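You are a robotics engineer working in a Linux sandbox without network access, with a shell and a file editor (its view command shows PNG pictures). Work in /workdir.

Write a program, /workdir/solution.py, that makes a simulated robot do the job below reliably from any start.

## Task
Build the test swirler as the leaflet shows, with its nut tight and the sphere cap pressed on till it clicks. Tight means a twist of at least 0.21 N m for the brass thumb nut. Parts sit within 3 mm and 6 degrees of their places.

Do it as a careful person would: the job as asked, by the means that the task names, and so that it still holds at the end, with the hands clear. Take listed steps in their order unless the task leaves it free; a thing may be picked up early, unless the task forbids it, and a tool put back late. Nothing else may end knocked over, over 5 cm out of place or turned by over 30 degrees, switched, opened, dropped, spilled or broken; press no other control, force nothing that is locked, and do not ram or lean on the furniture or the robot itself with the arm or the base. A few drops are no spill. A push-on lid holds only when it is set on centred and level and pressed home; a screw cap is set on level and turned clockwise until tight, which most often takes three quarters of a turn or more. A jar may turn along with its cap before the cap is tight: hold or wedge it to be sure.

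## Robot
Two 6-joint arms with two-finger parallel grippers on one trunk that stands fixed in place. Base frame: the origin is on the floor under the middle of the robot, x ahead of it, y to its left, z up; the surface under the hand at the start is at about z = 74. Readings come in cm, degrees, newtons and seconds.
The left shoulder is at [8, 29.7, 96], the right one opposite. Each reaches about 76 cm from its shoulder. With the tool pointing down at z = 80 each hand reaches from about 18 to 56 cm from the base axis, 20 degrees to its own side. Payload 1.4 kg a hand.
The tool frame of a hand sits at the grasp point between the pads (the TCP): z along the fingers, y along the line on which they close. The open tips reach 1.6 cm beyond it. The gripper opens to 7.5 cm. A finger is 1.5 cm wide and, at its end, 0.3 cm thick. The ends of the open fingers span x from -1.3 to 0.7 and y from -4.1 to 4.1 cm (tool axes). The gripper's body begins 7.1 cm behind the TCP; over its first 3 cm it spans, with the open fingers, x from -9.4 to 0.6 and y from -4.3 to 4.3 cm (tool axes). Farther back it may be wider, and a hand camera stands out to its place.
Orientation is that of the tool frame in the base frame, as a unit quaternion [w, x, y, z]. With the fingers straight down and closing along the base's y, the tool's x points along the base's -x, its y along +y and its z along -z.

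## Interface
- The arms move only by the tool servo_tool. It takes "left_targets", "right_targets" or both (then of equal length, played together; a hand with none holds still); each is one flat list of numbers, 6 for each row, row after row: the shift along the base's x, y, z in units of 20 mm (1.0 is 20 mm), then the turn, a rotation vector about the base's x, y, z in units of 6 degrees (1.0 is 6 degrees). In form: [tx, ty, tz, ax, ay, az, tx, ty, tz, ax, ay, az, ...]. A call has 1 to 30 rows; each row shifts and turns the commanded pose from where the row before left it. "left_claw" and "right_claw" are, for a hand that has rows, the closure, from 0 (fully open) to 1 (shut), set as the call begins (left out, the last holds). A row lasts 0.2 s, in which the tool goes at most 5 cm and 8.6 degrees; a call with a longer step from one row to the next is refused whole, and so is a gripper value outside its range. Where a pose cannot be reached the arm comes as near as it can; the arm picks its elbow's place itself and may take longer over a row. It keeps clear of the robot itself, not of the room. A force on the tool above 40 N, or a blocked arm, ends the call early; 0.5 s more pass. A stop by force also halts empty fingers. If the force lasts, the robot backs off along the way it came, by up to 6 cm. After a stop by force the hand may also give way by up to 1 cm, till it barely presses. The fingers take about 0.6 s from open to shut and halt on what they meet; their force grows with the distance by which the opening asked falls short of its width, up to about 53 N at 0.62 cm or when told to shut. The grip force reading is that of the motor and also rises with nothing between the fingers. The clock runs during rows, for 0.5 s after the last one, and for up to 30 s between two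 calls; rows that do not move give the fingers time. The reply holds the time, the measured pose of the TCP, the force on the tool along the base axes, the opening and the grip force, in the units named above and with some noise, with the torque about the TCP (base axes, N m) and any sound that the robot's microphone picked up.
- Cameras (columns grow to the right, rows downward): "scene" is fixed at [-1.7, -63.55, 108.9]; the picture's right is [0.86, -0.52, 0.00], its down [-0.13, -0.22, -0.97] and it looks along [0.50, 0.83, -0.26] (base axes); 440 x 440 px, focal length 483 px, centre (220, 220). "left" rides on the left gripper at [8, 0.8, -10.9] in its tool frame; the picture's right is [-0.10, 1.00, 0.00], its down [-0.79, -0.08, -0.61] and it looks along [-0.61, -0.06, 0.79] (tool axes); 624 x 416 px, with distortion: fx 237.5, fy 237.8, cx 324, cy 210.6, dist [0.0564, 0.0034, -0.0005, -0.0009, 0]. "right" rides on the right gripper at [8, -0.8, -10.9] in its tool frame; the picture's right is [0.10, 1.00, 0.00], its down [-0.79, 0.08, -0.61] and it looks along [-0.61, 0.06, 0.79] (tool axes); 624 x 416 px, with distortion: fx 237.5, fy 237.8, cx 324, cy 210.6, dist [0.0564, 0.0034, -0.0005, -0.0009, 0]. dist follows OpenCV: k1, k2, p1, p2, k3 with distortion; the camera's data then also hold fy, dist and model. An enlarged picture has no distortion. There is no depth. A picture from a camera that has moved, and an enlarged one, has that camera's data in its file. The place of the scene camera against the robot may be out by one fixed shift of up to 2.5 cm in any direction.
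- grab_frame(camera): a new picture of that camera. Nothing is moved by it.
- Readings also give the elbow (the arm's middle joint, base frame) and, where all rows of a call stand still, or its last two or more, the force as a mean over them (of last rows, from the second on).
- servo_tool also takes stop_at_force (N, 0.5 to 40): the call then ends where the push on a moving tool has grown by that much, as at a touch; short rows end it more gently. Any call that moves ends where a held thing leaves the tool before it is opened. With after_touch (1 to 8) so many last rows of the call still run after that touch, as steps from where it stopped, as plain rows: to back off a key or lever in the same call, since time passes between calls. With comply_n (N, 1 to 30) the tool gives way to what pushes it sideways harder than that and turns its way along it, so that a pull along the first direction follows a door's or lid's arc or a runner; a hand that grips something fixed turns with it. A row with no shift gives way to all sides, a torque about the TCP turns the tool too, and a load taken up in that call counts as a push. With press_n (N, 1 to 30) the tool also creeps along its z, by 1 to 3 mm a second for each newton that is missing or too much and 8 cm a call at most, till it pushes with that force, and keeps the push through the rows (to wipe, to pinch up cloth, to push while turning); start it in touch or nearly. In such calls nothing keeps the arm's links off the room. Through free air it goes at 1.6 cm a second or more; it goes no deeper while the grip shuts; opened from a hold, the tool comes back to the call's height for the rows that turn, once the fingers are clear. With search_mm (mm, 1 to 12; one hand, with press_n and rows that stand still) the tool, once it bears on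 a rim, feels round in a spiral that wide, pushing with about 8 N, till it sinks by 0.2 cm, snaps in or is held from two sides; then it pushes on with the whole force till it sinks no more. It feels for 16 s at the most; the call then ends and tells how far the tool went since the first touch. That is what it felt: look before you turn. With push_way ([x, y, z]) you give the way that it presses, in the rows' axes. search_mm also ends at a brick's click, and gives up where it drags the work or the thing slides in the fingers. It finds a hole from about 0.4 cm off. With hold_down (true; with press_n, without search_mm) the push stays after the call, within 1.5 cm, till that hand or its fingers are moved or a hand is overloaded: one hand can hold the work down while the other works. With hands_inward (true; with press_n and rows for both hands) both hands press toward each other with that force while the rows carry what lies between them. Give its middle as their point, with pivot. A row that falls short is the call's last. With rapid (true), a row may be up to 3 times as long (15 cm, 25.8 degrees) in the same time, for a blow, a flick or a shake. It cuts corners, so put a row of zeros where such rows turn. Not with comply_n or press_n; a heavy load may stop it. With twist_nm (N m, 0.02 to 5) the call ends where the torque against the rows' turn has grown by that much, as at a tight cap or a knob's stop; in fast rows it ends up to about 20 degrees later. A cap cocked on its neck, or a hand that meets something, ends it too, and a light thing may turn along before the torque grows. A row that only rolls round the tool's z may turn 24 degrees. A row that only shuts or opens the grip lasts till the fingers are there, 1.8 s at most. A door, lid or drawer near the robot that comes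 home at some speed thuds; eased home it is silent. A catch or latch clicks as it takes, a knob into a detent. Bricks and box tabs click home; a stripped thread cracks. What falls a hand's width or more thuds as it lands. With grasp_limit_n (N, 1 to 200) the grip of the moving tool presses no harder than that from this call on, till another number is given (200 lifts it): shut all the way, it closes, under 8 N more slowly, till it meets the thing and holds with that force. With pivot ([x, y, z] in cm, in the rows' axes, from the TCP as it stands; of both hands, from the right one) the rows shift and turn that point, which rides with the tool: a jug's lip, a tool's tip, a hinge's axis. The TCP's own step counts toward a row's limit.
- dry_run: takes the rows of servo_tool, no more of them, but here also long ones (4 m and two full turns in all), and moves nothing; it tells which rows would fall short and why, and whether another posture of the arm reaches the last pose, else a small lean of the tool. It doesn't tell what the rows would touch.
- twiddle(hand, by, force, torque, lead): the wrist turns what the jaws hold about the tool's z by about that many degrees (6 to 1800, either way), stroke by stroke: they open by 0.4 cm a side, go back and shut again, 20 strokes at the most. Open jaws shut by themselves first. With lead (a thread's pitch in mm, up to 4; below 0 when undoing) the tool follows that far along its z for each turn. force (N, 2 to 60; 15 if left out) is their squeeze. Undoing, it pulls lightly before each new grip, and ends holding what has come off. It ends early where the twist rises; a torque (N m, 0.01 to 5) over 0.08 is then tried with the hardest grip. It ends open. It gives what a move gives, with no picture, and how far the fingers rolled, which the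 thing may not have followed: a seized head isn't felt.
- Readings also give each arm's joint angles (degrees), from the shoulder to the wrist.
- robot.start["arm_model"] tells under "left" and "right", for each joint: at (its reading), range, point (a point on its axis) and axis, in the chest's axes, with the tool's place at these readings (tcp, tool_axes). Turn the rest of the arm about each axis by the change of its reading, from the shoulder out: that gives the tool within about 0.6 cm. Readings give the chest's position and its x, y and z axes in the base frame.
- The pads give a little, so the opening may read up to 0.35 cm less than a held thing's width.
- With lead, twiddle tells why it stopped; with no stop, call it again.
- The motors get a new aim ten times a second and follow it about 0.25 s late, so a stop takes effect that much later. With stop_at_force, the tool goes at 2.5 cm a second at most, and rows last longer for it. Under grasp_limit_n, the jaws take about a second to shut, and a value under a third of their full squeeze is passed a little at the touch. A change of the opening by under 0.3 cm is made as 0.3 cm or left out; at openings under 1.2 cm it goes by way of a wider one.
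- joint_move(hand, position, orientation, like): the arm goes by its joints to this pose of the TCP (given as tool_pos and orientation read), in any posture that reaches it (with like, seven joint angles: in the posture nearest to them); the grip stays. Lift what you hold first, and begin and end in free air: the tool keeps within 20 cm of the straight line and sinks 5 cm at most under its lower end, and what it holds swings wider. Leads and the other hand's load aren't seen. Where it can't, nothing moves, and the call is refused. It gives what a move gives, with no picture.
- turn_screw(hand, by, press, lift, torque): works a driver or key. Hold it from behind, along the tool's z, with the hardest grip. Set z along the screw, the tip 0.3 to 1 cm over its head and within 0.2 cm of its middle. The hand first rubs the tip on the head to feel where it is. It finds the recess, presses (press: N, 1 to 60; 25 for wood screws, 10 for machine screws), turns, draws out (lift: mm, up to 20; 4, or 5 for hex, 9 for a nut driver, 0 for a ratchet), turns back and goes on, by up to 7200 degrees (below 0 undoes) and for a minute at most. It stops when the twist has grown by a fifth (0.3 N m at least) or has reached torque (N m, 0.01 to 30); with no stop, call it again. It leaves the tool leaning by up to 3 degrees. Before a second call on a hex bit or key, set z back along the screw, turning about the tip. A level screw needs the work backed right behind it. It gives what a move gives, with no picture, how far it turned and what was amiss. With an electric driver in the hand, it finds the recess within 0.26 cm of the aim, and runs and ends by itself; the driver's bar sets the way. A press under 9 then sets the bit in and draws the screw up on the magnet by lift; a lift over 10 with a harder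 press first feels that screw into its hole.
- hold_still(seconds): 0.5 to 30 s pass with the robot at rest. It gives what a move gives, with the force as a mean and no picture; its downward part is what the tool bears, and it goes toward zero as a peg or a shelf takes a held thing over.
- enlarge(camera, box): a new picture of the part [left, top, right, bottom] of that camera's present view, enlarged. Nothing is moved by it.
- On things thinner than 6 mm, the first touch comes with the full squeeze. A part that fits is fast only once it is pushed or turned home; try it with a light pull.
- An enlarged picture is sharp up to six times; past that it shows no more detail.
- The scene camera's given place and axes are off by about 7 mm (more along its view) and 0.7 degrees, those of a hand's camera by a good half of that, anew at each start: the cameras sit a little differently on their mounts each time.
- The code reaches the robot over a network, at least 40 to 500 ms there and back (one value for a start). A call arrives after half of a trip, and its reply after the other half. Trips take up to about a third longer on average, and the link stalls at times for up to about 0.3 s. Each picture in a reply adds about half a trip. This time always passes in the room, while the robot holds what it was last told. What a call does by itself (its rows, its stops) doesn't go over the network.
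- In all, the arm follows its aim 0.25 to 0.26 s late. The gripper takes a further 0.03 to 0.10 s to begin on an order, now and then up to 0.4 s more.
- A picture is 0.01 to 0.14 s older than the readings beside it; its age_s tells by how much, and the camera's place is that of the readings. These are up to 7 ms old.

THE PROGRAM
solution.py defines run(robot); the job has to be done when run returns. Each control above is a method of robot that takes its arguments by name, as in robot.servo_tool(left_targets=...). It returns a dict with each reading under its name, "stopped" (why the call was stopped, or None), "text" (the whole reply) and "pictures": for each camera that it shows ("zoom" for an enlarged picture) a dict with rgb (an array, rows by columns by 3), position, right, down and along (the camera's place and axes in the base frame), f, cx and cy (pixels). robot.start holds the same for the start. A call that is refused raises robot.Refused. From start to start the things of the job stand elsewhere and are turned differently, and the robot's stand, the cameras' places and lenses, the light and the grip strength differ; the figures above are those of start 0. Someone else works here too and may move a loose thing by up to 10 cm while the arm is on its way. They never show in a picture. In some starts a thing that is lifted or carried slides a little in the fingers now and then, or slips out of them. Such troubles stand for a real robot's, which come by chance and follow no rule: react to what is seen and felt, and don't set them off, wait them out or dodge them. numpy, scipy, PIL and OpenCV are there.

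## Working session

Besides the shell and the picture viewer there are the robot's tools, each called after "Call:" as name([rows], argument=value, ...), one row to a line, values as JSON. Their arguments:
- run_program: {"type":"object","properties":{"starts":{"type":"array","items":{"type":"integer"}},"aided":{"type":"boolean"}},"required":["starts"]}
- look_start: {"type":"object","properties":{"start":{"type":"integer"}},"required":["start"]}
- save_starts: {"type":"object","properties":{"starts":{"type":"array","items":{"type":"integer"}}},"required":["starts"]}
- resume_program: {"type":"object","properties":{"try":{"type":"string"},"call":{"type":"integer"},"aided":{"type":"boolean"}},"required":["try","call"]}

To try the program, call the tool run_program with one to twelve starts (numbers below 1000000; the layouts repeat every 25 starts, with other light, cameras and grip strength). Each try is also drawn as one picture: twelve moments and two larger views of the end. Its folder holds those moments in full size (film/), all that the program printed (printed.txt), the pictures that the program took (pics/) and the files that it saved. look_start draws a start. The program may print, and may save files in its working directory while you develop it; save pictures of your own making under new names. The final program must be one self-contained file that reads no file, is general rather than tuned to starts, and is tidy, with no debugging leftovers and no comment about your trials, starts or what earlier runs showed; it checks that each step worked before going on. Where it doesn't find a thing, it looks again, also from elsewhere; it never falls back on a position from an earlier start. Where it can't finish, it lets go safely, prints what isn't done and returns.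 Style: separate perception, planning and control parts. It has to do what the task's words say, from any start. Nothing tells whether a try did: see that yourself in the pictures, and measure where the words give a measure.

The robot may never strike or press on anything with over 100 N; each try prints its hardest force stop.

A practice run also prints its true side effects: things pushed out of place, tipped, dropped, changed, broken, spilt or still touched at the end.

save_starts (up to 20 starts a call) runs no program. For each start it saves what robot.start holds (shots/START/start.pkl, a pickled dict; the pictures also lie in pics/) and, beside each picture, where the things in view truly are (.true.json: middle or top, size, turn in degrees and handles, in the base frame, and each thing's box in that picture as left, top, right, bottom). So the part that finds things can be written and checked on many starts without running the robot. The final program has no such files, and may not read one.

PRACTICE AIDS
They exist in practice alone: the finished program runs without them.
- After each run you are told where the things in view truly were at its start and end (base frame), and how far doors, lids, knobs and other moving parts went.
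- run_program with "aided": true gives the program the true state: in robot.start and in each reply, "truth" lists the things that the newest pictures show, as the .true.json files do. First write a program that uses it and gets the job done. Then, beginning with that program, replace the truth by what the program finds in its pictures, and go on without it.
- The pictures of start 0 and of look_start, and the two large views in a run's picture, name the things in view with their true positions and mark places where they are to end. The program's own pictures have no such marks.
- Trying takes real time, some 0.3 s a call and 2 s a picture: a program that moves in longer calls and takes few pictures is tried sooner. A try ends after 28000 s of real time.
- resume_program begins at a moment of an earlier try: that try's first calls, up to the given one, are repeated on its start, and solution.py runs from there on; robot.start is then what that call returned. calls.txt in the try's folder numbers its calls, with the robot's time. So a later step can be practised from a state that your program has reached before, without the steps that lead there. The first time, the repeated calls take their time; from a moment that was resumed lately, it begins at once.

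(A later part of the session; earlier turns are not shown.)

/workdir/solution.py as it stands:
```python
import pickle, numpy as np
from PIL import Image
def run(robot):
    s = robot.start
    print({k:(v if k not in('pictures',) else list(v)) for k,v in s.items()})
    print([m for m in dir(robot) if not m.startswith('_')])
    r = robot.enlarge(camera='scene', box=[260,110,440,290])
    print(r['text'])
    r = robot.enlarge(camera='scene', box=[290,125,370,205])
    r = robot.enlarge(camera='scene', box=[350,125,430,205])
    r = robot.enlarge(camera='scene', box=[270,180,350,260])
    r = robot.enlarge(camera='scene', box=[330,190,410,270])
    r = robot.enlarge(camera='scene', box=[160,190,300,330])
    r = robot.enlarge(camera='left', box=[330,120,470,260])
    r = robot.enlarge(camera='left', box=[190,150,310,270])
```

View /tmp/a.png

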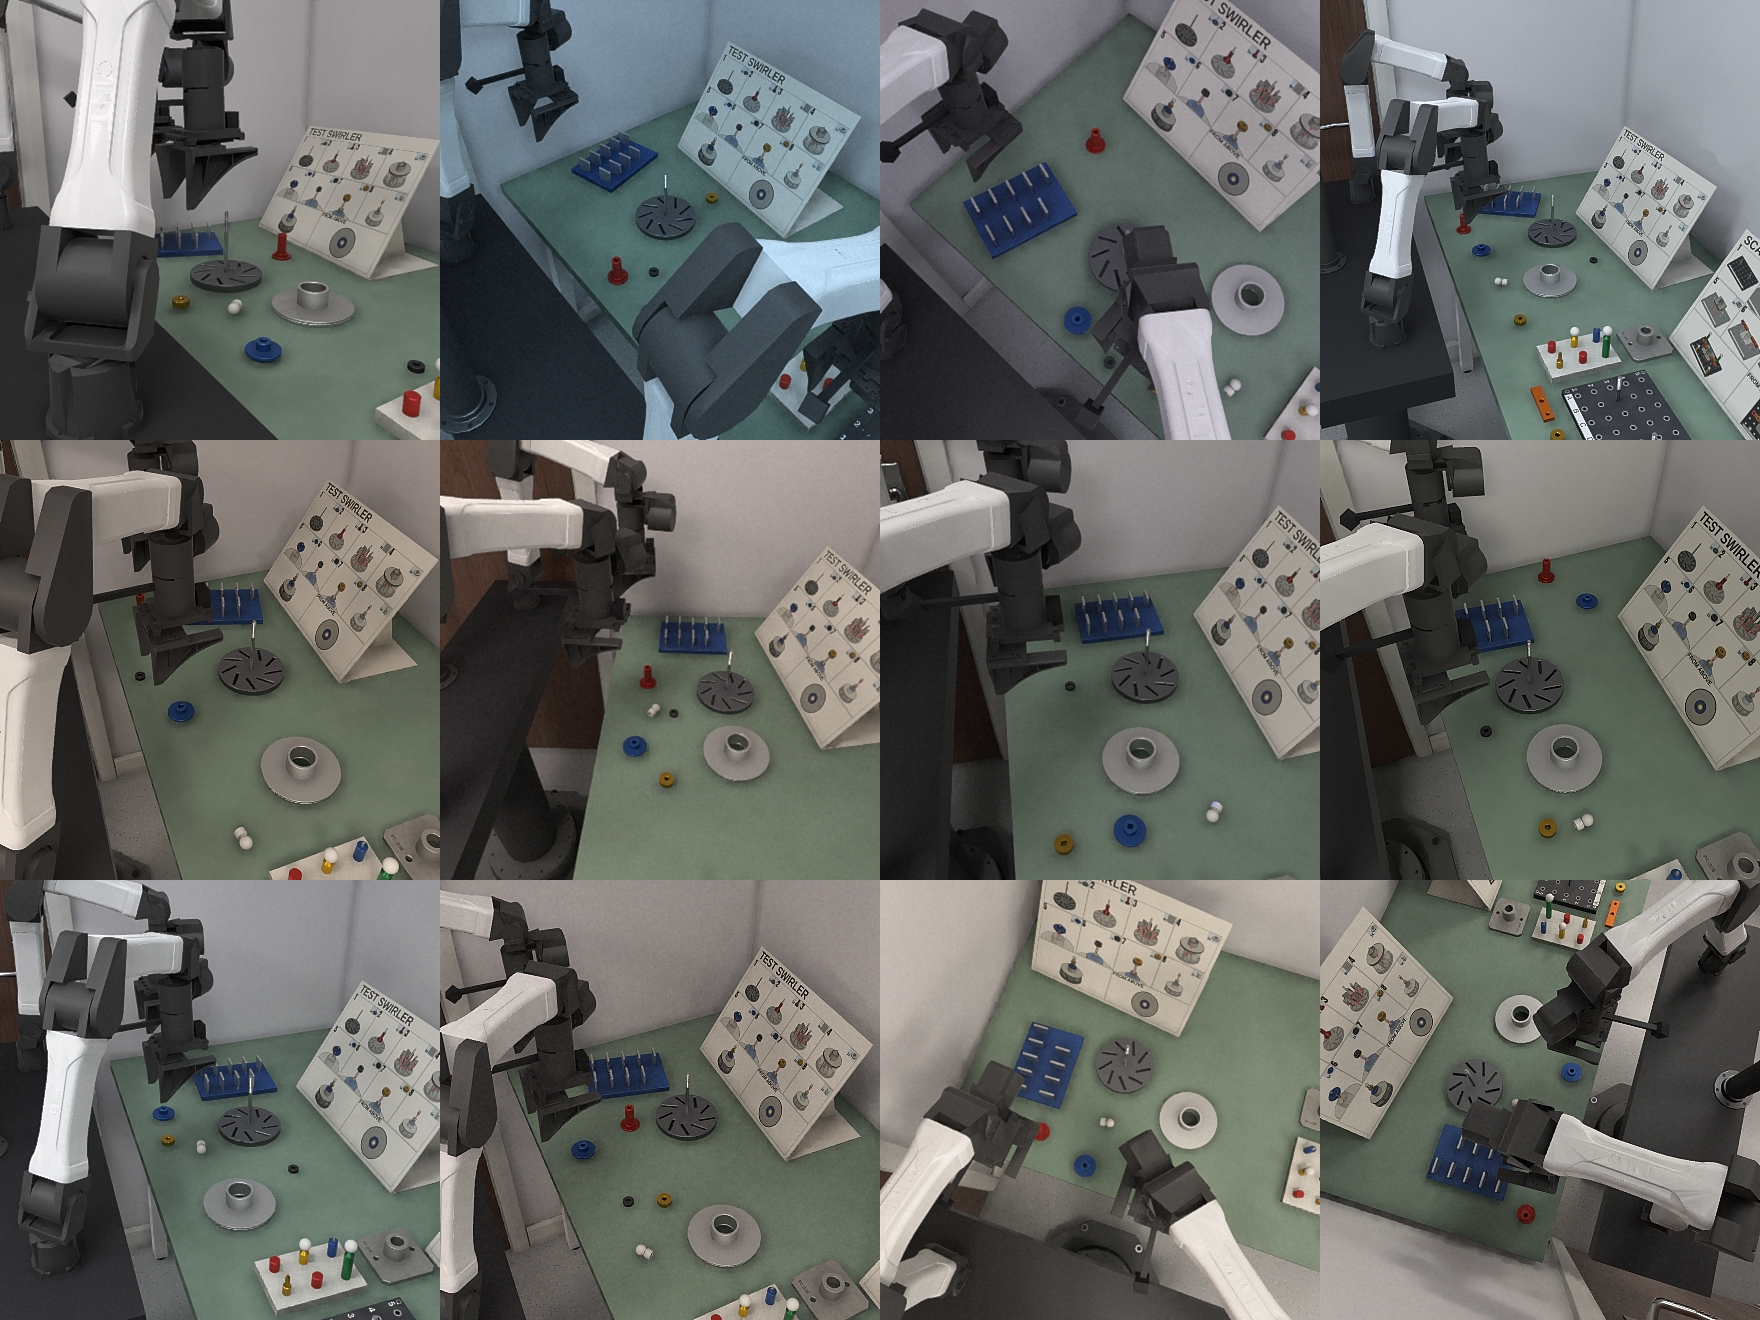

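```bash
cd /workdir
mkdir -p dev; cat > dev/base.py <<'EOF'
import numpy as np, pickle, time
from scipy.spatial.transform import Rotation as Rot
def quatR(q): return Rot.from_quat([q[1],q[2],q[3],q[0]]).as_matrix()
def Rz(d): return Rot.from_euler('z',d,degrees=True).as_matrix()
def Ry(d): return Rot.from_euler('y',d,degrees=True).as_matrix()
def Rx(d): return Rot.from_euler('x',d,degrees=True).as_matrix()
DOWN=np.diag([-1.,1,-1])
class Dev:
    def __init__(s,robot):
        s.robot=robot; s.last=robot.start; s.log=[]
        s.cmd={h:s.pose(h) for h in('left','right')}
        s.rec('start',{},robot.start)
    def rec(s,name,kw,r):
        s.log.append(dict(name=name,kw=kw,r=r,cmd={h:(p.copy(),R.copy()) for h,(p,R) in s.cmd.items()}))
    def pose(s,h): return np.array(s.last[h+'_tool_pos']),quatR(s.last[h+'_orientation'])
    def call(s,name,**kw):
        t=time.time(); r=getattr(s.robot,name)(**kw)
        if 'left_tool_pos' in r: s.last=r
        r['wall']=time.time()-t
        s.rec(name,kw,r); return r
    def move(s,h,p,R=None,step=3.,rstep=8.,still=0,claw=None,**kw):
        p0,R0=s.cmd[h]; R=R0 if R is None else R; p=np.array(p,float)
        rv=Rot.from_matrix(R@R0.T).as_rotvec(degrees=True)
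        n=max(1,int(np.ceil(max(np.linalg.norm(p-p0)/step,np.linalg.norm(rv)/rstep))))
        rows=[list((p-p0)/n/2)+list(rv/n/6)]*n+[[0]*6]*still
        s.cmd[h]=(p,R)
        if claw is not None: kw[h+'_claw']=claw
        for i in range(0,len(rows),30):
            r=s.call('servo_tool',**{h+'_targets':[float(x) for row in rows[i:i+30] for x in row]},**kw)
        return r
    def err(s,h):
        p,R=s.pose(h); pc,Rc=s.cmd[h]
        return np.round(p-pc,2),np.round(Rot.from_matrix(R@Rc.T).as_rotvec(degrees=True),2)
    def save(s,fn='log.pkl'): pickle.dump(s.log,open(fn,'wb'))
EOF
cat > dev/e1.py <<'EOF'
def run(robot):
    import os; print(os.getcwd(), os.path.exists('/workdir/dev/base.py'))
    d=Dev(robot)
    d.move('right',[27,-25,96])
    r=d.move('left',[36,22,94],DOWN); print(r['text']); print(list(r), list(r.get('pictures',{})), r['wall']); print(d.err('left'),d.err('right'))
    for ax in range(3):
        for sg in (1,-1):
            out=[]
            for k in range(10):
                p=d.cmd['left'][0].copy(); p[ax]+=sg*0.1
                r=d.move('left',p); out.append(d.pose('left')[0][ax])
            print(ax,sg,out,d.err('left'),r['left_ft_force'],r['wall'],r['clock'])
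    r=d.call('grab_frame',camera='left'); print(r['text'],r['wall'],list(r))
    d.move('left',d.cmd['left'][0],claw=0.5,still=3); r=d.call('grab_frame',camera='left')
    d.move('left',d.cmd['left'][0],claw=0.9,still=3); r=d.call('grab_frame',camera='left')
    r=d.move('left',d.cmd['left'][0],claw=1.0,still=3); print(r['left_finger_gap'],r['left_finger_force']); r=d.call('grab_frame',camera='left')
    r=d.call('dry_run',left_targets=[10,0,0,0,0,0]); print(r)
    d.save()
EOF
cat dev/base.py dev/e1.py > solution.py
```

```text
(no output)
```

Call:
run_program(starts=[0], aided=true)

```text
start 0: the program ran to its end; ended at 76 s after 70 calls; force stops 0; side effects: none; picture: runs/003_start0/film.png
truly, at the start (base frame, cm): swirler back plate middle [44.6, 13.3, 80.8], turned -177.0 degrees; swirler vane middle [39.5, 41.4, 76.5], turned -112.0 degrees; swirler vane middle [36.9, 35.1, 76.5], turned -112.0 degrees; swirler vane middle [43.0, 40.0, 76.5], turned -112.0 degrees; swirler vane middle [40.5, 33.7, 76.5], turned -112.0 degrees; swirler vane middle [46.6, 38.5, 76.5], turned -112.0 degrees; swirler vane middle [44.0, 32.2, 76.5], turned -112.0 degrees; swirler vane middle [50.1, 37.1, 76.5], turned -112.0 degrees; swirler vane middle [47.5, 30.8, 76.5], turned -112.0 degrees; swirler vane middle [53.6, 35.7, 76.5], turned -112.0 degrees; swirler hub middle [61.7, 17.5, 76.7], turned 96.0 degrees; swirler shroud middle [49.9, -5.6, 76.0], turned 76.0 degrees; neck plug middle [34.0, -13.4, 75.1], turned 98.0 degrees; clamp collar middle [49.4, -26.6, 74.4], turned 89.0 degrees; brass thumb nut middle [31.2, 6.3, 74.7], turned -164.0 degrees; sphere cap middle [37.8, -0.4, 75.0], turned 42.0 degrees
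truly, at the end (base frame, cm): swirler back plate middle [44.6, 13.3, 80.8], turned -177.0 degrees; swirler vane middle [39.5, 41.4, 76.5], turned -112.0 degrees; swirler vane middle [36.9, 35.1, 76.5], turned -112.0 degrees; swirler vane middle [43.0, 40.0, 76.5], turned -112.0 degrees; swirler vane middle [40.5, 33.7, 76.5], turned -112.0 degrees; swirler vane middle [46.6, 38.5, 76.5], turned -112.0 degrees; swirler vane middle [44.0, 32.2, 76.5], turned -112.0 degrees; swirler vane middle [50.1, 37.1, 76.5], turned -112.0 degrees; swirler vane middle [47.5, 30.8, 76.5], turned -112.0 degrees; swirler vane middle [53.6, 35.7, 76.5], turned -112.0 degrees; swirler hub middle [61.7, 17.5, 76.7], turned 96.0 degrees; swirler shroud middle [49.9, -5.6, 76.0], turned 76.0 degrees; neck plug middle [34.0, -13.4, 75.1], turned 98.0 degrees; clamp collar middle [49.4, -26.6, 74.4], turned 89.0 degrees; brass thumb nut middle [31.2, 6.3, 74.7], turned -164.0 degrees; sphere cap middle [37.8, -0.4, 75.0], turned 42.0 degrees
egrees about the base axes)', 'left hand would fall short': 'row 1 (row 1: joint 4 at its end (1 is at the shoulder); short by 7.6 cm and 0.0 degrees; no clear posture reaches the last pose from here; it does with the tool turned by [0.0, -15.0, 0.0] degrees about the base axes)', 'truth': [{'name': 'swirler back plate', 'centre': [44.6, 13.3, 80.8], 'size': [14.0, 14.0, 13.6], 'yaw': -177.0, 'tilt': 0, 'foot_top_z': [74.0, 87.5]}, {'name': 'swirler vane', 'centre': [39.5, 41.4, 76.5], 'size': [3.6, 0.5, 4.2], 'yaw': -112.0, 'tilt': 0, 'foot_top_z': [74.4, 78.6]}, {'name': 'swirler vane', 'centre': [36.9, 35.1, 76.5], 'size': [3.6, 0.5, 4.2], 'yaw': -112.0, 'tilt': 0, 'foot_top_z': [74.4, 78.6]}, {'name': 'swirler vane', 'centre': [43.0, 40.0, 76.5], 'size':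 [3.6, 0.5, 4.2], 'yaw': -112.0, 'tilt': 0, 'foot_top_z': [74.4, 78.6]}, {'name': 'swirler vane', 'centre': [40.5, 33.7, 76.5], 'size': [3.6, 0.5, 4.2], 'yaw': -112.0, 'tilt': 0, 'foot_top_z': [74.4, 78.6]}, {'name': 'swirler vane', 'centre': [46.6, 38.5, 76.5], 'size': [3.6, 0.5, 4.2], 'yaw': -112.0, 'tilt': 0, 'foot_top_z': [74.4, 78.6]}, {'name': 'swirler vane', 'centre': [44.0, 32.2, 76.5], 'size': [3.6, 0.5, 4.2], 'yaw': -112.0, 'tilt': 0, 'foot_top_z': [74.4, 78.6]}, {'name': 'swirler vane', 'centre': [50.1, 37.1, 76.5], 'size': [3.6, 0.5, 4.2], 'yaw': -112.0, 'tilt': 0, 'foot_top_z': [74.4, 78.6]}, {'name': 'swirler vane', 'centre': [47.5, 30.8, 76.5], 'size': [3.6, 0.5, 4.2], 'yaw': -112.0, 'tilt': 0, 'foot_top_z': [74.4, 78.6]}, {'name': 'swirler vane', 'centre': [53.6, 35.7, 76.5], 'size': [3.6, 0.5, 4.2], 'yaw': -112.0, 'tilt': 0, 'foot_top_z': [74.4, 78.6]}, {'name': 'swirler hub', 'centre': [61.7, 17.5, 76.7], 'size': [4.4, 4.4, 5.4], 'yaw': 96.0, 'tilt': 0, 'foot_top_z': [74.0, 79.4]}, {'name': 'swirler shroud', 'centre': [49.9, -5.6, 76.0], 'size': [13.7, 13.7, 4.0], 'yaw': 76.0, 'tilt': 0, 'foot_top_z': [74.0, 78.0]}, {'name': 'neck plug', 'centre': [34.0, -13.4, 75.1], 'size': [5.2, 5.2, 2.3], 'yaw': 98.0, 'tilt': 0, 'foot_top_z': [74.0, 76.3]}, {'name': 'clamp collar', 'centre': [49.4, -26.6, 74.4], 'size': [2.2, 2.2, 0.8], 'yaw': 89.0, 'tilt': 0, 'foot_top_z': [74.0, 74.8]}, {'name': 'brass thumb nut', 'centre': [31.2, 6.3, 74.7], 'size': [3.0, 3.0, 1.5], 'yaw': -164.0, 'tilt': 0, 'foot_top_z': [74.0, 75.5]}, {'name': 'sphere cap', 'centre': [37.8, -0.4, 75.0], 'size': [2.0, 2.0, 3.2], 'yaw': 42.0, 'tilt': 87, 'foot_top_z': [73.9, 76.0]}], 'pictures': {}, 'wall': 0.33545684814453125}
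```

```bash
cd /workdir; d=$(ls -d runs/* | tail -1); ls $d $d/pics; cat $d/printed.txt | cut -c1-1500
```

```text
runs/003_start0:
calls.txt
film
film.png
log.pkl
pics
printed.txt
solution.py

runs/003_start0/pics:
000_left.json
000_left.png
000_right.json
000_right.png
000_scene.json
000_scene.png
075_left.json
075_left.png
078_left.json
078_left.png
080_left.json
080_left.png
082_left.json
082_left.png
/workdir/runs/003_start0 True
clock: 3.7
left_tool_pos: [35.93, 21.92, 94.09]
left_orientation: [-0.002, 0.002, 1.0, 0.0]
left_ft_force: [-3.2, -0.1, -0.7]
left_ft_torque: [-0.01, -0.02, -0.05]
left_finger_gap: 7.5
left_finger_force: 0.0
left_joint angles: [13.2, 18.3, 0.0, 92.2, 69.7, 89.9, 13.1]
left_elbow: [15.99, 27.6, 121.11]
right_tool_pos: [27.02, -24.93, 95.94]
right_orientation: [0.0, 0.001, 1.0, -0.006]
right_ft_force: [1.0, 0.3, -0.5]
right_ft_torque: [0.0, -0.01, 0.02]
right_finger_gap: 7.5
right_finger_force: 0.0
right_joint angles: [11.7, -2.5, 0.0, 111.7, 70.9, 90.7, 11.8]
right_elbow: [6.81, -29.81, 122.4]
left joints allow a turn about the tool's z of: [140.0, -110.0]
chest position: [-0.01, 0.01, 95.97]
chest axes: [[1.0, 0.0, 0.0], [0.0, 1.0, 0.0], [0.0, 0.0, 1.0]]
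['stopped', 'text', 'clock', 'left_tool_pos', 'left_orientation', 'left_ft_force', 'left_ft_torque', 'left_finger_gap', 'left_finger_force', 'left_joint angles', 'left_elbow', 'right_tool_pos', 'right_orientation', 'right_ft_force', 'right_ft_torque', 'right_finger_gap', 'right_finger_force', 'right_joint angles', 'right_elbow', "left joints allow a turn about the tool's z of", 'chest position', 'chest axes', 'truth', 'pictures', 'wall'] [] 0.5624561309814453
(array([-0.07, -0.08,  0.09]), array([ 0.  ,  0.23, -0.23])) (array([ 0.02,  0.07, -0.06]), array([-0.46, -0.  , -0.23]))
0 1 [np.float64(35.98), np.float64(36.09), np.float64(36.28), np.float64(36.28), np.float64(36.36), np.float64(36.57), np.float64(36.62), np.float64(36.72), np.float64(36.86), np.float64(36.94)] (array([-0.06, -0.14, -0.03]), array([-0.11,  0.11,  0.  ])) [-0.4, 0.2, -0.4] 0.3722383975982666 14.6
0 -1 [np.float64(36.94), np.float64(36.8), np.float64(36.63), np.float64(36.55), np.float64(36.54), np.float64(36.37), np.float64(36.28), np.float64(36.16), np.float64(36.07), np.float64(35.95)] (array([-0.05, -0.02, -0.04]), array([ 0.  ,  0.34, -0.23])) [1.4, 0.2, 0.6] 0.4390542507171631 25.4
1 1 [np.float64(22.01), np.float64(22.04), np.float64(22.11), np.float64(22.26), np.float64(22.39), np.float64(22.48), np.float64(22.59), np.float64(22.6), np.float64(22.69), np.float64(22.85)] (array([ 0.05, -0.15, -0.09]), array([0.  , 0.34, 0.  ])) [0.5, -0.6, 0.3] 0.45517468452453613 36.0
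1 -1 [np.float64(22.8), np.float64(22.7), np.float64(22.71), np.float64(22.62), np.float64(22.51), np.float64(22.51), np.float64(22.34), np.float64(22.2), np.float64(22.11), np.float64(22.01)] (array([-0.1 ,  0.01, -0.05]), array([ 0.  ,  0.23, -0.23])) [0.3, 0.4, 0.0] 0.49941277503967285 46.6
2 1 [np.float64(94.0), np.float64(94.18), np.float64(94.19), np.float64(94.33), np.float64(94.34), np.float64(94.42), np.float64(94.44), np.float64(94.66), np.float64(94.7), np.float64(94.87)] (array([-0.04, -0.01, -0.13]), array([ 0.  ,  0.34, -0.23])) [-0.3, 0.6, -0.5] 0.4154052734375 57.2
2 -1 [np.float64(94.87), np.float64(94.84), np.float64(94.7), np.float64(94.69), np.float64(94.63), np.float64(94.53), np.float64(94.4), np.float64(94.31), np.float64(94.27), np.float64(94.13)] (array([-0.03,  0.02,  0.13]), array([-0.11,  0.11, -0.11])) [0.6, -1.0, 0.2] 0.40135884284973145 68.0
taken 0.6692330837249756 ['stopped', 'text', 'taken', 'truth', 'pictures', 'wall']
0.0 40.8
{'stopped': None, 'text': 'left hand would fall short: row 1 (row 1: joint 4 at its end (1 is at the shoulder); short by 7.6 cm and 0.0 degrees; no clear posture reaches the last pose from here; it does with the tool turned by [0.0, -15.0, 0.0] degrees about the base axes)', 'left hand would fall short': 'row 1 (row 1: joint 4 at its end (1 is at the shoulder); short by 7.6 cm and 0.0 degrees; no clear posture reaches the last pose from here; it does with the tool turned by [0.0, -15.0, 0.0] degrees about the base axes)', 'truth': [{'name': 'swirler back plate', 'centre': [44.6, 13.3, 80.8], 'size': [14.0, 14.0, 13.6], 'yaw': -177.0, 'tilt': 0, 'foot_top_z': [74.0, 87.5]}, {'name': 'swirler vane', 'centre': [39.5, 41.4, 76.5], 'size': [3.6, 0.5, 4.2], 'yaw': -112.0, 'tilt': 0, 'foot_top_z': [74.4, 78.6]}, {'name':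 'swirler vane', 'centre': [36.9, 35.1, 76.5], 'size': [3.6, 0.5, 4.2], 'yaw': -112.0, 'tilt': 0, 'foot_top_z': [74.4, 78.6]}, {'name': 'swirler vane', 'centre': [43.0, 40.0, 76.5], 'size': [3.6, 0.5, 4.2], 'yaw': -112.0, 'tilt': 0, 'foot_top_z': [74.4, 78.6]}, {'name': 'swirler vane', 'centre': [40.5, 33.7, 76.5], 'size': [3.6, 0.5, 4.2], 'yaw': -112.0, 'tilt': 0, 'foot_top_z': [74.4, 78.6]}, {'name': 'swirler vane', 'centre': [46.6, 38.5, 76.5], 'size': [3.6, 0.5, 4.2], 'yaw': -112.0, 'tilt': 0, 'foot_top_z': [74.4, 78.6]}, {'name': 'swirler vane', 'centre': [44.0, 32.2, 76.5], 'size': [3.6, 0.5, 4.2], 'yaw': -112.0, 'tilt': 0, 'foot_top_z': [74.4, 78.6]}, {'name':
```

```bash
cd /workdir; cat > dev/mont.py <<'EOF'
import sys
from PIL import Image, ImageDraw
def mont(files,cols=2,scale=1.0,out='/tmp/a.png',label=True):
    ims=[Image.open(f).convert('RGB') if isinstance(f,str) else Image.fromarray(f) for f in files]
    ims=[i.resize((int(i.width*scale),int(i.height*scale)),Image.LANCZOS) for i in ims]
    w=max(i.width for i in ims); h=max(i.height for i in ims)
    rows=(len(ims)+cols-1)//cols
    m=Image.new('RGB',(w*min(cols,len(ims)),h*rows))
    for k,i in enumerate(ims):
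        if label and isinstance(files[k],str): ImageDraw.Draw(i).text((3,3),files[k].split('/')[-1],fill=(255,255,0))
        m.paste(i,(w*(k%cols),h*(k//cols)))
    m.save(out)
if __name__=='__main__':
    mont(sys.argv[3:],int(sys.argv[1]),float(sys.argv[2]))
EOF
python3 dev/mont.py 2 1.2 runs/003_start0/pics/0[78]*_left.png
```

```text
(no output)
```

View /tmp/a.png

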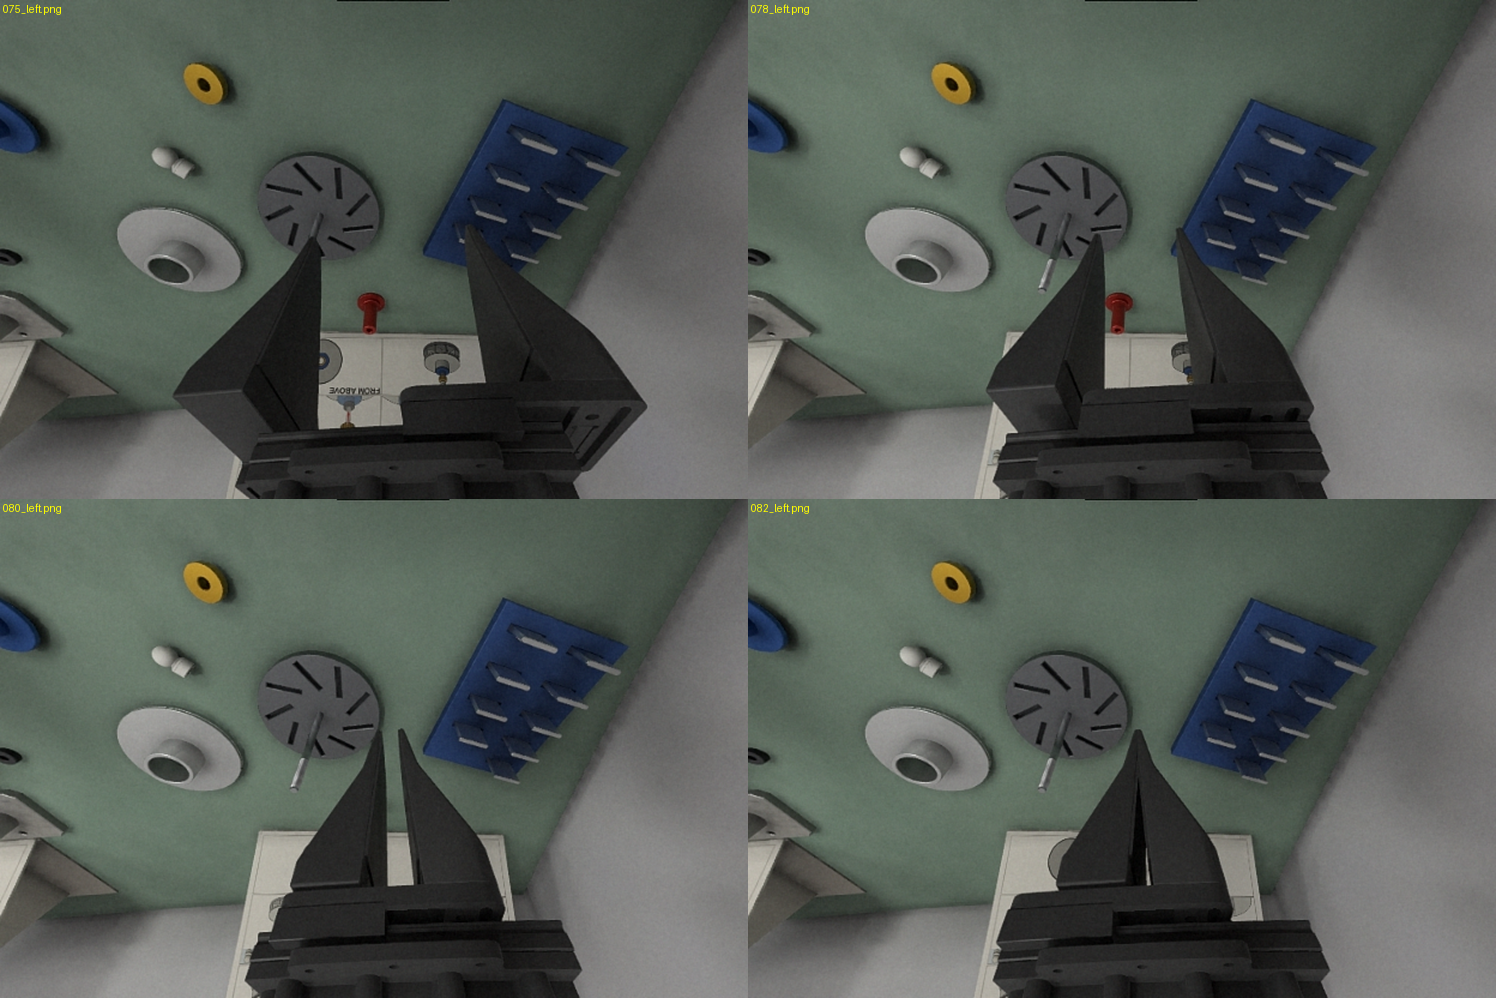

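View /workdir/runs/003_start0/film.png

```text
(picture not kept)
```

```bash
cd /workdir; cat >> dev/base.py <<'EOF'
def proj(pic,P):
    P=np.atleast_2d(P)-np.array(pic['position']); z=P@np.array(pic['along'])
    x=P@np.array(pic['right'])/z; y=P@np.array(pic['down'])/z
    if pic.get('dist') is not None:
        k1,k2,p1,p2,k3=pic['dist']; r2=x*x+y*y; s=1+k1*r2+k2*r2*r2+k3*r2**3
        x,y=x*s+2*p1*x*y+p2*(r2+2*x*x),y*s+p1*(r2+2*y*y)+2*p2*x*y
    return np.stack([pic['f']*x+pic['cx'],pic.get('fy',pic['f'])*y+pic['cy']],1)
def zoom_at(d,h,pic,P,mag):
    u,v=proj(pic,P)[0]; H,W=pic['rgb'].shape[:2]; w=W/mag; hh=H/mag
    l=min(max(u-w/2,0),W-w); t=min(max(v-hh/2,0),H-hh)
    return d.call('enlarge',camera=h,box=[int(l),int(t),int(l+w),int(t+hh)])
EOF
cat > solution.py <<'EOF'
import sys; sys.path.insert(0,'/workdir/dev')
from base import *
def run(robot):
    d=Dev(robot)
    T={t['name']:np.array(t['centre']) for t in robot.start['truth']}
    d.move('right',[27,-25,96])
    def look(h,p,R,items):
        d.move(h,p,R,still=2); pic=d.call('grab_frame',camera=h)['pictures'][h]
        for P,m in items: r=zoom_at(d,h,pic,P,m)
        print(h,p,d.err(h))
    pl=T['swirler back plate']*[1,1,0]+[0,0,75.6]
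    look('left',[48,14,92],DOWN,[(pl,2.5),(pl+[0,0,11],5)])
    look('left',[41,22,90],DOWN,[(pl,2.2),(pl+[0,0,11],4)])
    look('left',[36,22,84],DOWN,[(pl,1.8),(pl+[0,0,11],3)])
    look('left',[33,13,80],DOWN,[(pl+[-4,0,0],3),(T['brass thumb nut'],5)])
    look('left',[33,6,79],DOWN,[(T['brass thumb nut'],5)])
    look('left',[37,6,79],DOWN,[(T['sphere cap'],5)])
    d.move('left',[33,6,92]); d.move('left',[33,30,92])
    look('left',[40,35,84],DOWN,[([36.9,35.1,76.5],4),([44.6,36,76],1.8)])
    look('left',[48,35,88],DOWN,[([44.6,36,76],1.8)])
    look('left',[55,24,92],Ry(-20)@DOWN,[(T['swirler hub'],6)])
    d.move('left',[33,30,96],DOWN)
    look('right',[36,-14,80],DOWN,[(T['neck plug'],4)])
    look('right',[30,-14,80],DOWN,[(T['neck plug'],4)])
    d.move('right',[36,-14,86])
    look('right',[50,-8,86],Ry(-10)@DOWN,[(T['swirler shroud'],2.2)])
    look('right',[50,-25,81],DOWN,[(T['clamp collar'],6)])
    d.save()
EOF
```

```text
(no output)
```

Call:
run_program(starts=[0], aided=true)

```text
start 0: the program ran to its end; ended at 55 s after 49 calls; force stops 0; side effects: none; picture: runs/004_start0/film.png
truly, at the start (base frame, cm): swirler back plate middle [44.6, 13.3, 80.8], turned -177.0 degrees; swirler vane middle [39.5, 41.4, 76.5], turned -112.0 degrees; swirler vane middle [36.9, 35.1, 76.5], turned -112.0 degrees; swirler vane middle [43.0, 40.0, 76.5], turned -112.0 degrees; swirler vane middle [40.5, 33.7, 76.5], turned -112.0 degrees; swirler vane middle [46.6, 38.5, 76.5], turned -112.0 degrees; swirler vane middle [44.0, 32.2, 76.5], turned -112.0 degrees; swirler vane middle [50.1, 37.1, 76.5], turned -112.0 degrees; swirler vane middle [47.5, 30.8, 76.5], turned -112.0 degrees; swirler vane middle [53.6, 35.7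, 76.5], turned -112.0 degrees; swirler hub middle [61.7, 17.5, 76.7], turned 96.0 degrees; swirler shroud middle [49.9, -5.6, 76.0], turned 76.0 degrees; neck plug middle [34.0, -13.4, 75.1], turned 98.0 degrees; clamp collar middle [49.4, -26.6, 74.4], turned 89.0 degrees; brass thumb nut middle [31.2, 6.3, 74.7], turned -164.0 degrees; sphere cap middle [37.8, -0.4, 75.0], turned 42.0 degrees
truly, at the end (base frame, cm): swirler back plate middle [44.6, 13.3, 80.8], turned -177.0 degrees; swirler vane middle [50.1, 37.1, 76.5], turned -112.0 degrees; swirler vane middle [53.6, 35.7, 76.5], turned -112.0 degrees; swirler hub middle [61.7, 17.5, 76.7], turned 96.0 degrees; swirler shroud middle [49.9, -5.6, 76.0], turned 76.0 degrees; neck plug middle [34.0, -13.4, 75.1], turned 98.0 degrees; clamp collar middle [49.4, -26.6, 74.4], turned 89.0 degrees; brass thumb nut middle [31.2, 6.3, 74.7], turned -164.0 degrees; sphere cap middle [37.8, -0.4, 75.0], turned 42.0 degrees; heel post middle [49.5, -33.5, 77.2], turned -90.0 degrees; short sphere post middle [44.3, -33.5, 77.7], turned -90.0 degrees; tall sphere post middle [49.5, -38.5, 79.2], turned -90.0 degrees; pin holder middle [44.3, -36.0, 74.9], turned -90.0 degrees; rest button middle [39.1, -33.5, 76.3], turned -90.0 degrees; rest button middle [44.3, -38.5, 76.3], turned -90.0 degrees; pump cover middle [60.2, -36.0, 76.0], turned -90.0 degrees
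left [48, 14, 92] (array([-0.6 ,  0.46,  0.35]), array([-0.23, -0.23, -0.23]))
left [41, 22, 90] (array([-0.65,  0.43, -0.22]), array([-0.11,  0.  ,  0.  ]))
left [36, 22, 84] (array([-0.66,  0.44, -0.18]), array([-0.11, -0.11, -0.23]))
left [33, 13, 80] (array([-0.71,  0.46,  0.14]), array([-0.34,  0.  , -0.34]))
left [33, 6, 79] (array([-0.84,  0.53,  0.09]), array([-0.46, -0.11, -0.23]))
left [37, 6, 79] (array([-0.86,  0.38,  0.08]), array([-0.46, -0.23,  0.  ]))
left [40, 35, 84] (array([-0.97,  0.6 ,  0.11]), array([ 0.23, -0.34,  0.  ]))
left [48, 35, 88] (array([-0.98,  0.57,  0.05]), array([ 0.23, -0.34, -0.23]))
left [55, 24, 92] (array([-0.88,  0.34,  0.06]), array([-0.3 ,  0.08, -0.29]))
right [36, -14, 80] (array([-0.09, -0.01,  0.11]), array([-0.34, -0.11,  0.23]))
right [30, -14, 80] (array([-0.19,  0.  , -0.03]), array([-0.34,  0.11,  0.23]))
right [50, -8, 86] (array([ 0.01, -0.11,  0.14]), array([ 0.24, -0.1 , -0.09]))
right [50, -25, 81] (array([-0.22,  0.08,  0.25]), array([-0.34, -0.23, -0.11]))
```

```bash
cd /workdir; d=$(ls -d runs/* | tail -1); ls $d/pics/*zoom.png | wc -l; cat $(ls $d/pics/*zoom.json | head -1); python3 dev/mont.py 3 1 $(ls $d/pics/*zoom.png | head -9); cp /tmp/a.png /tmp/b.png;  python3 dev/mont.py 3 1 $(ls $d/pics/*zoom.png | tail -n +10)
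```

```text
18
{"position": [39.45, 15.21, 103.3], "right": [0.1005, 0.995, -0.0047], "down": [0.7834, -0.0761, 0.6169], "along": [0.6134, -0.0657, -0.787], "f": 605.8, "cx": 341.9, "cy": 512.2, "age_s": 0.04}
```

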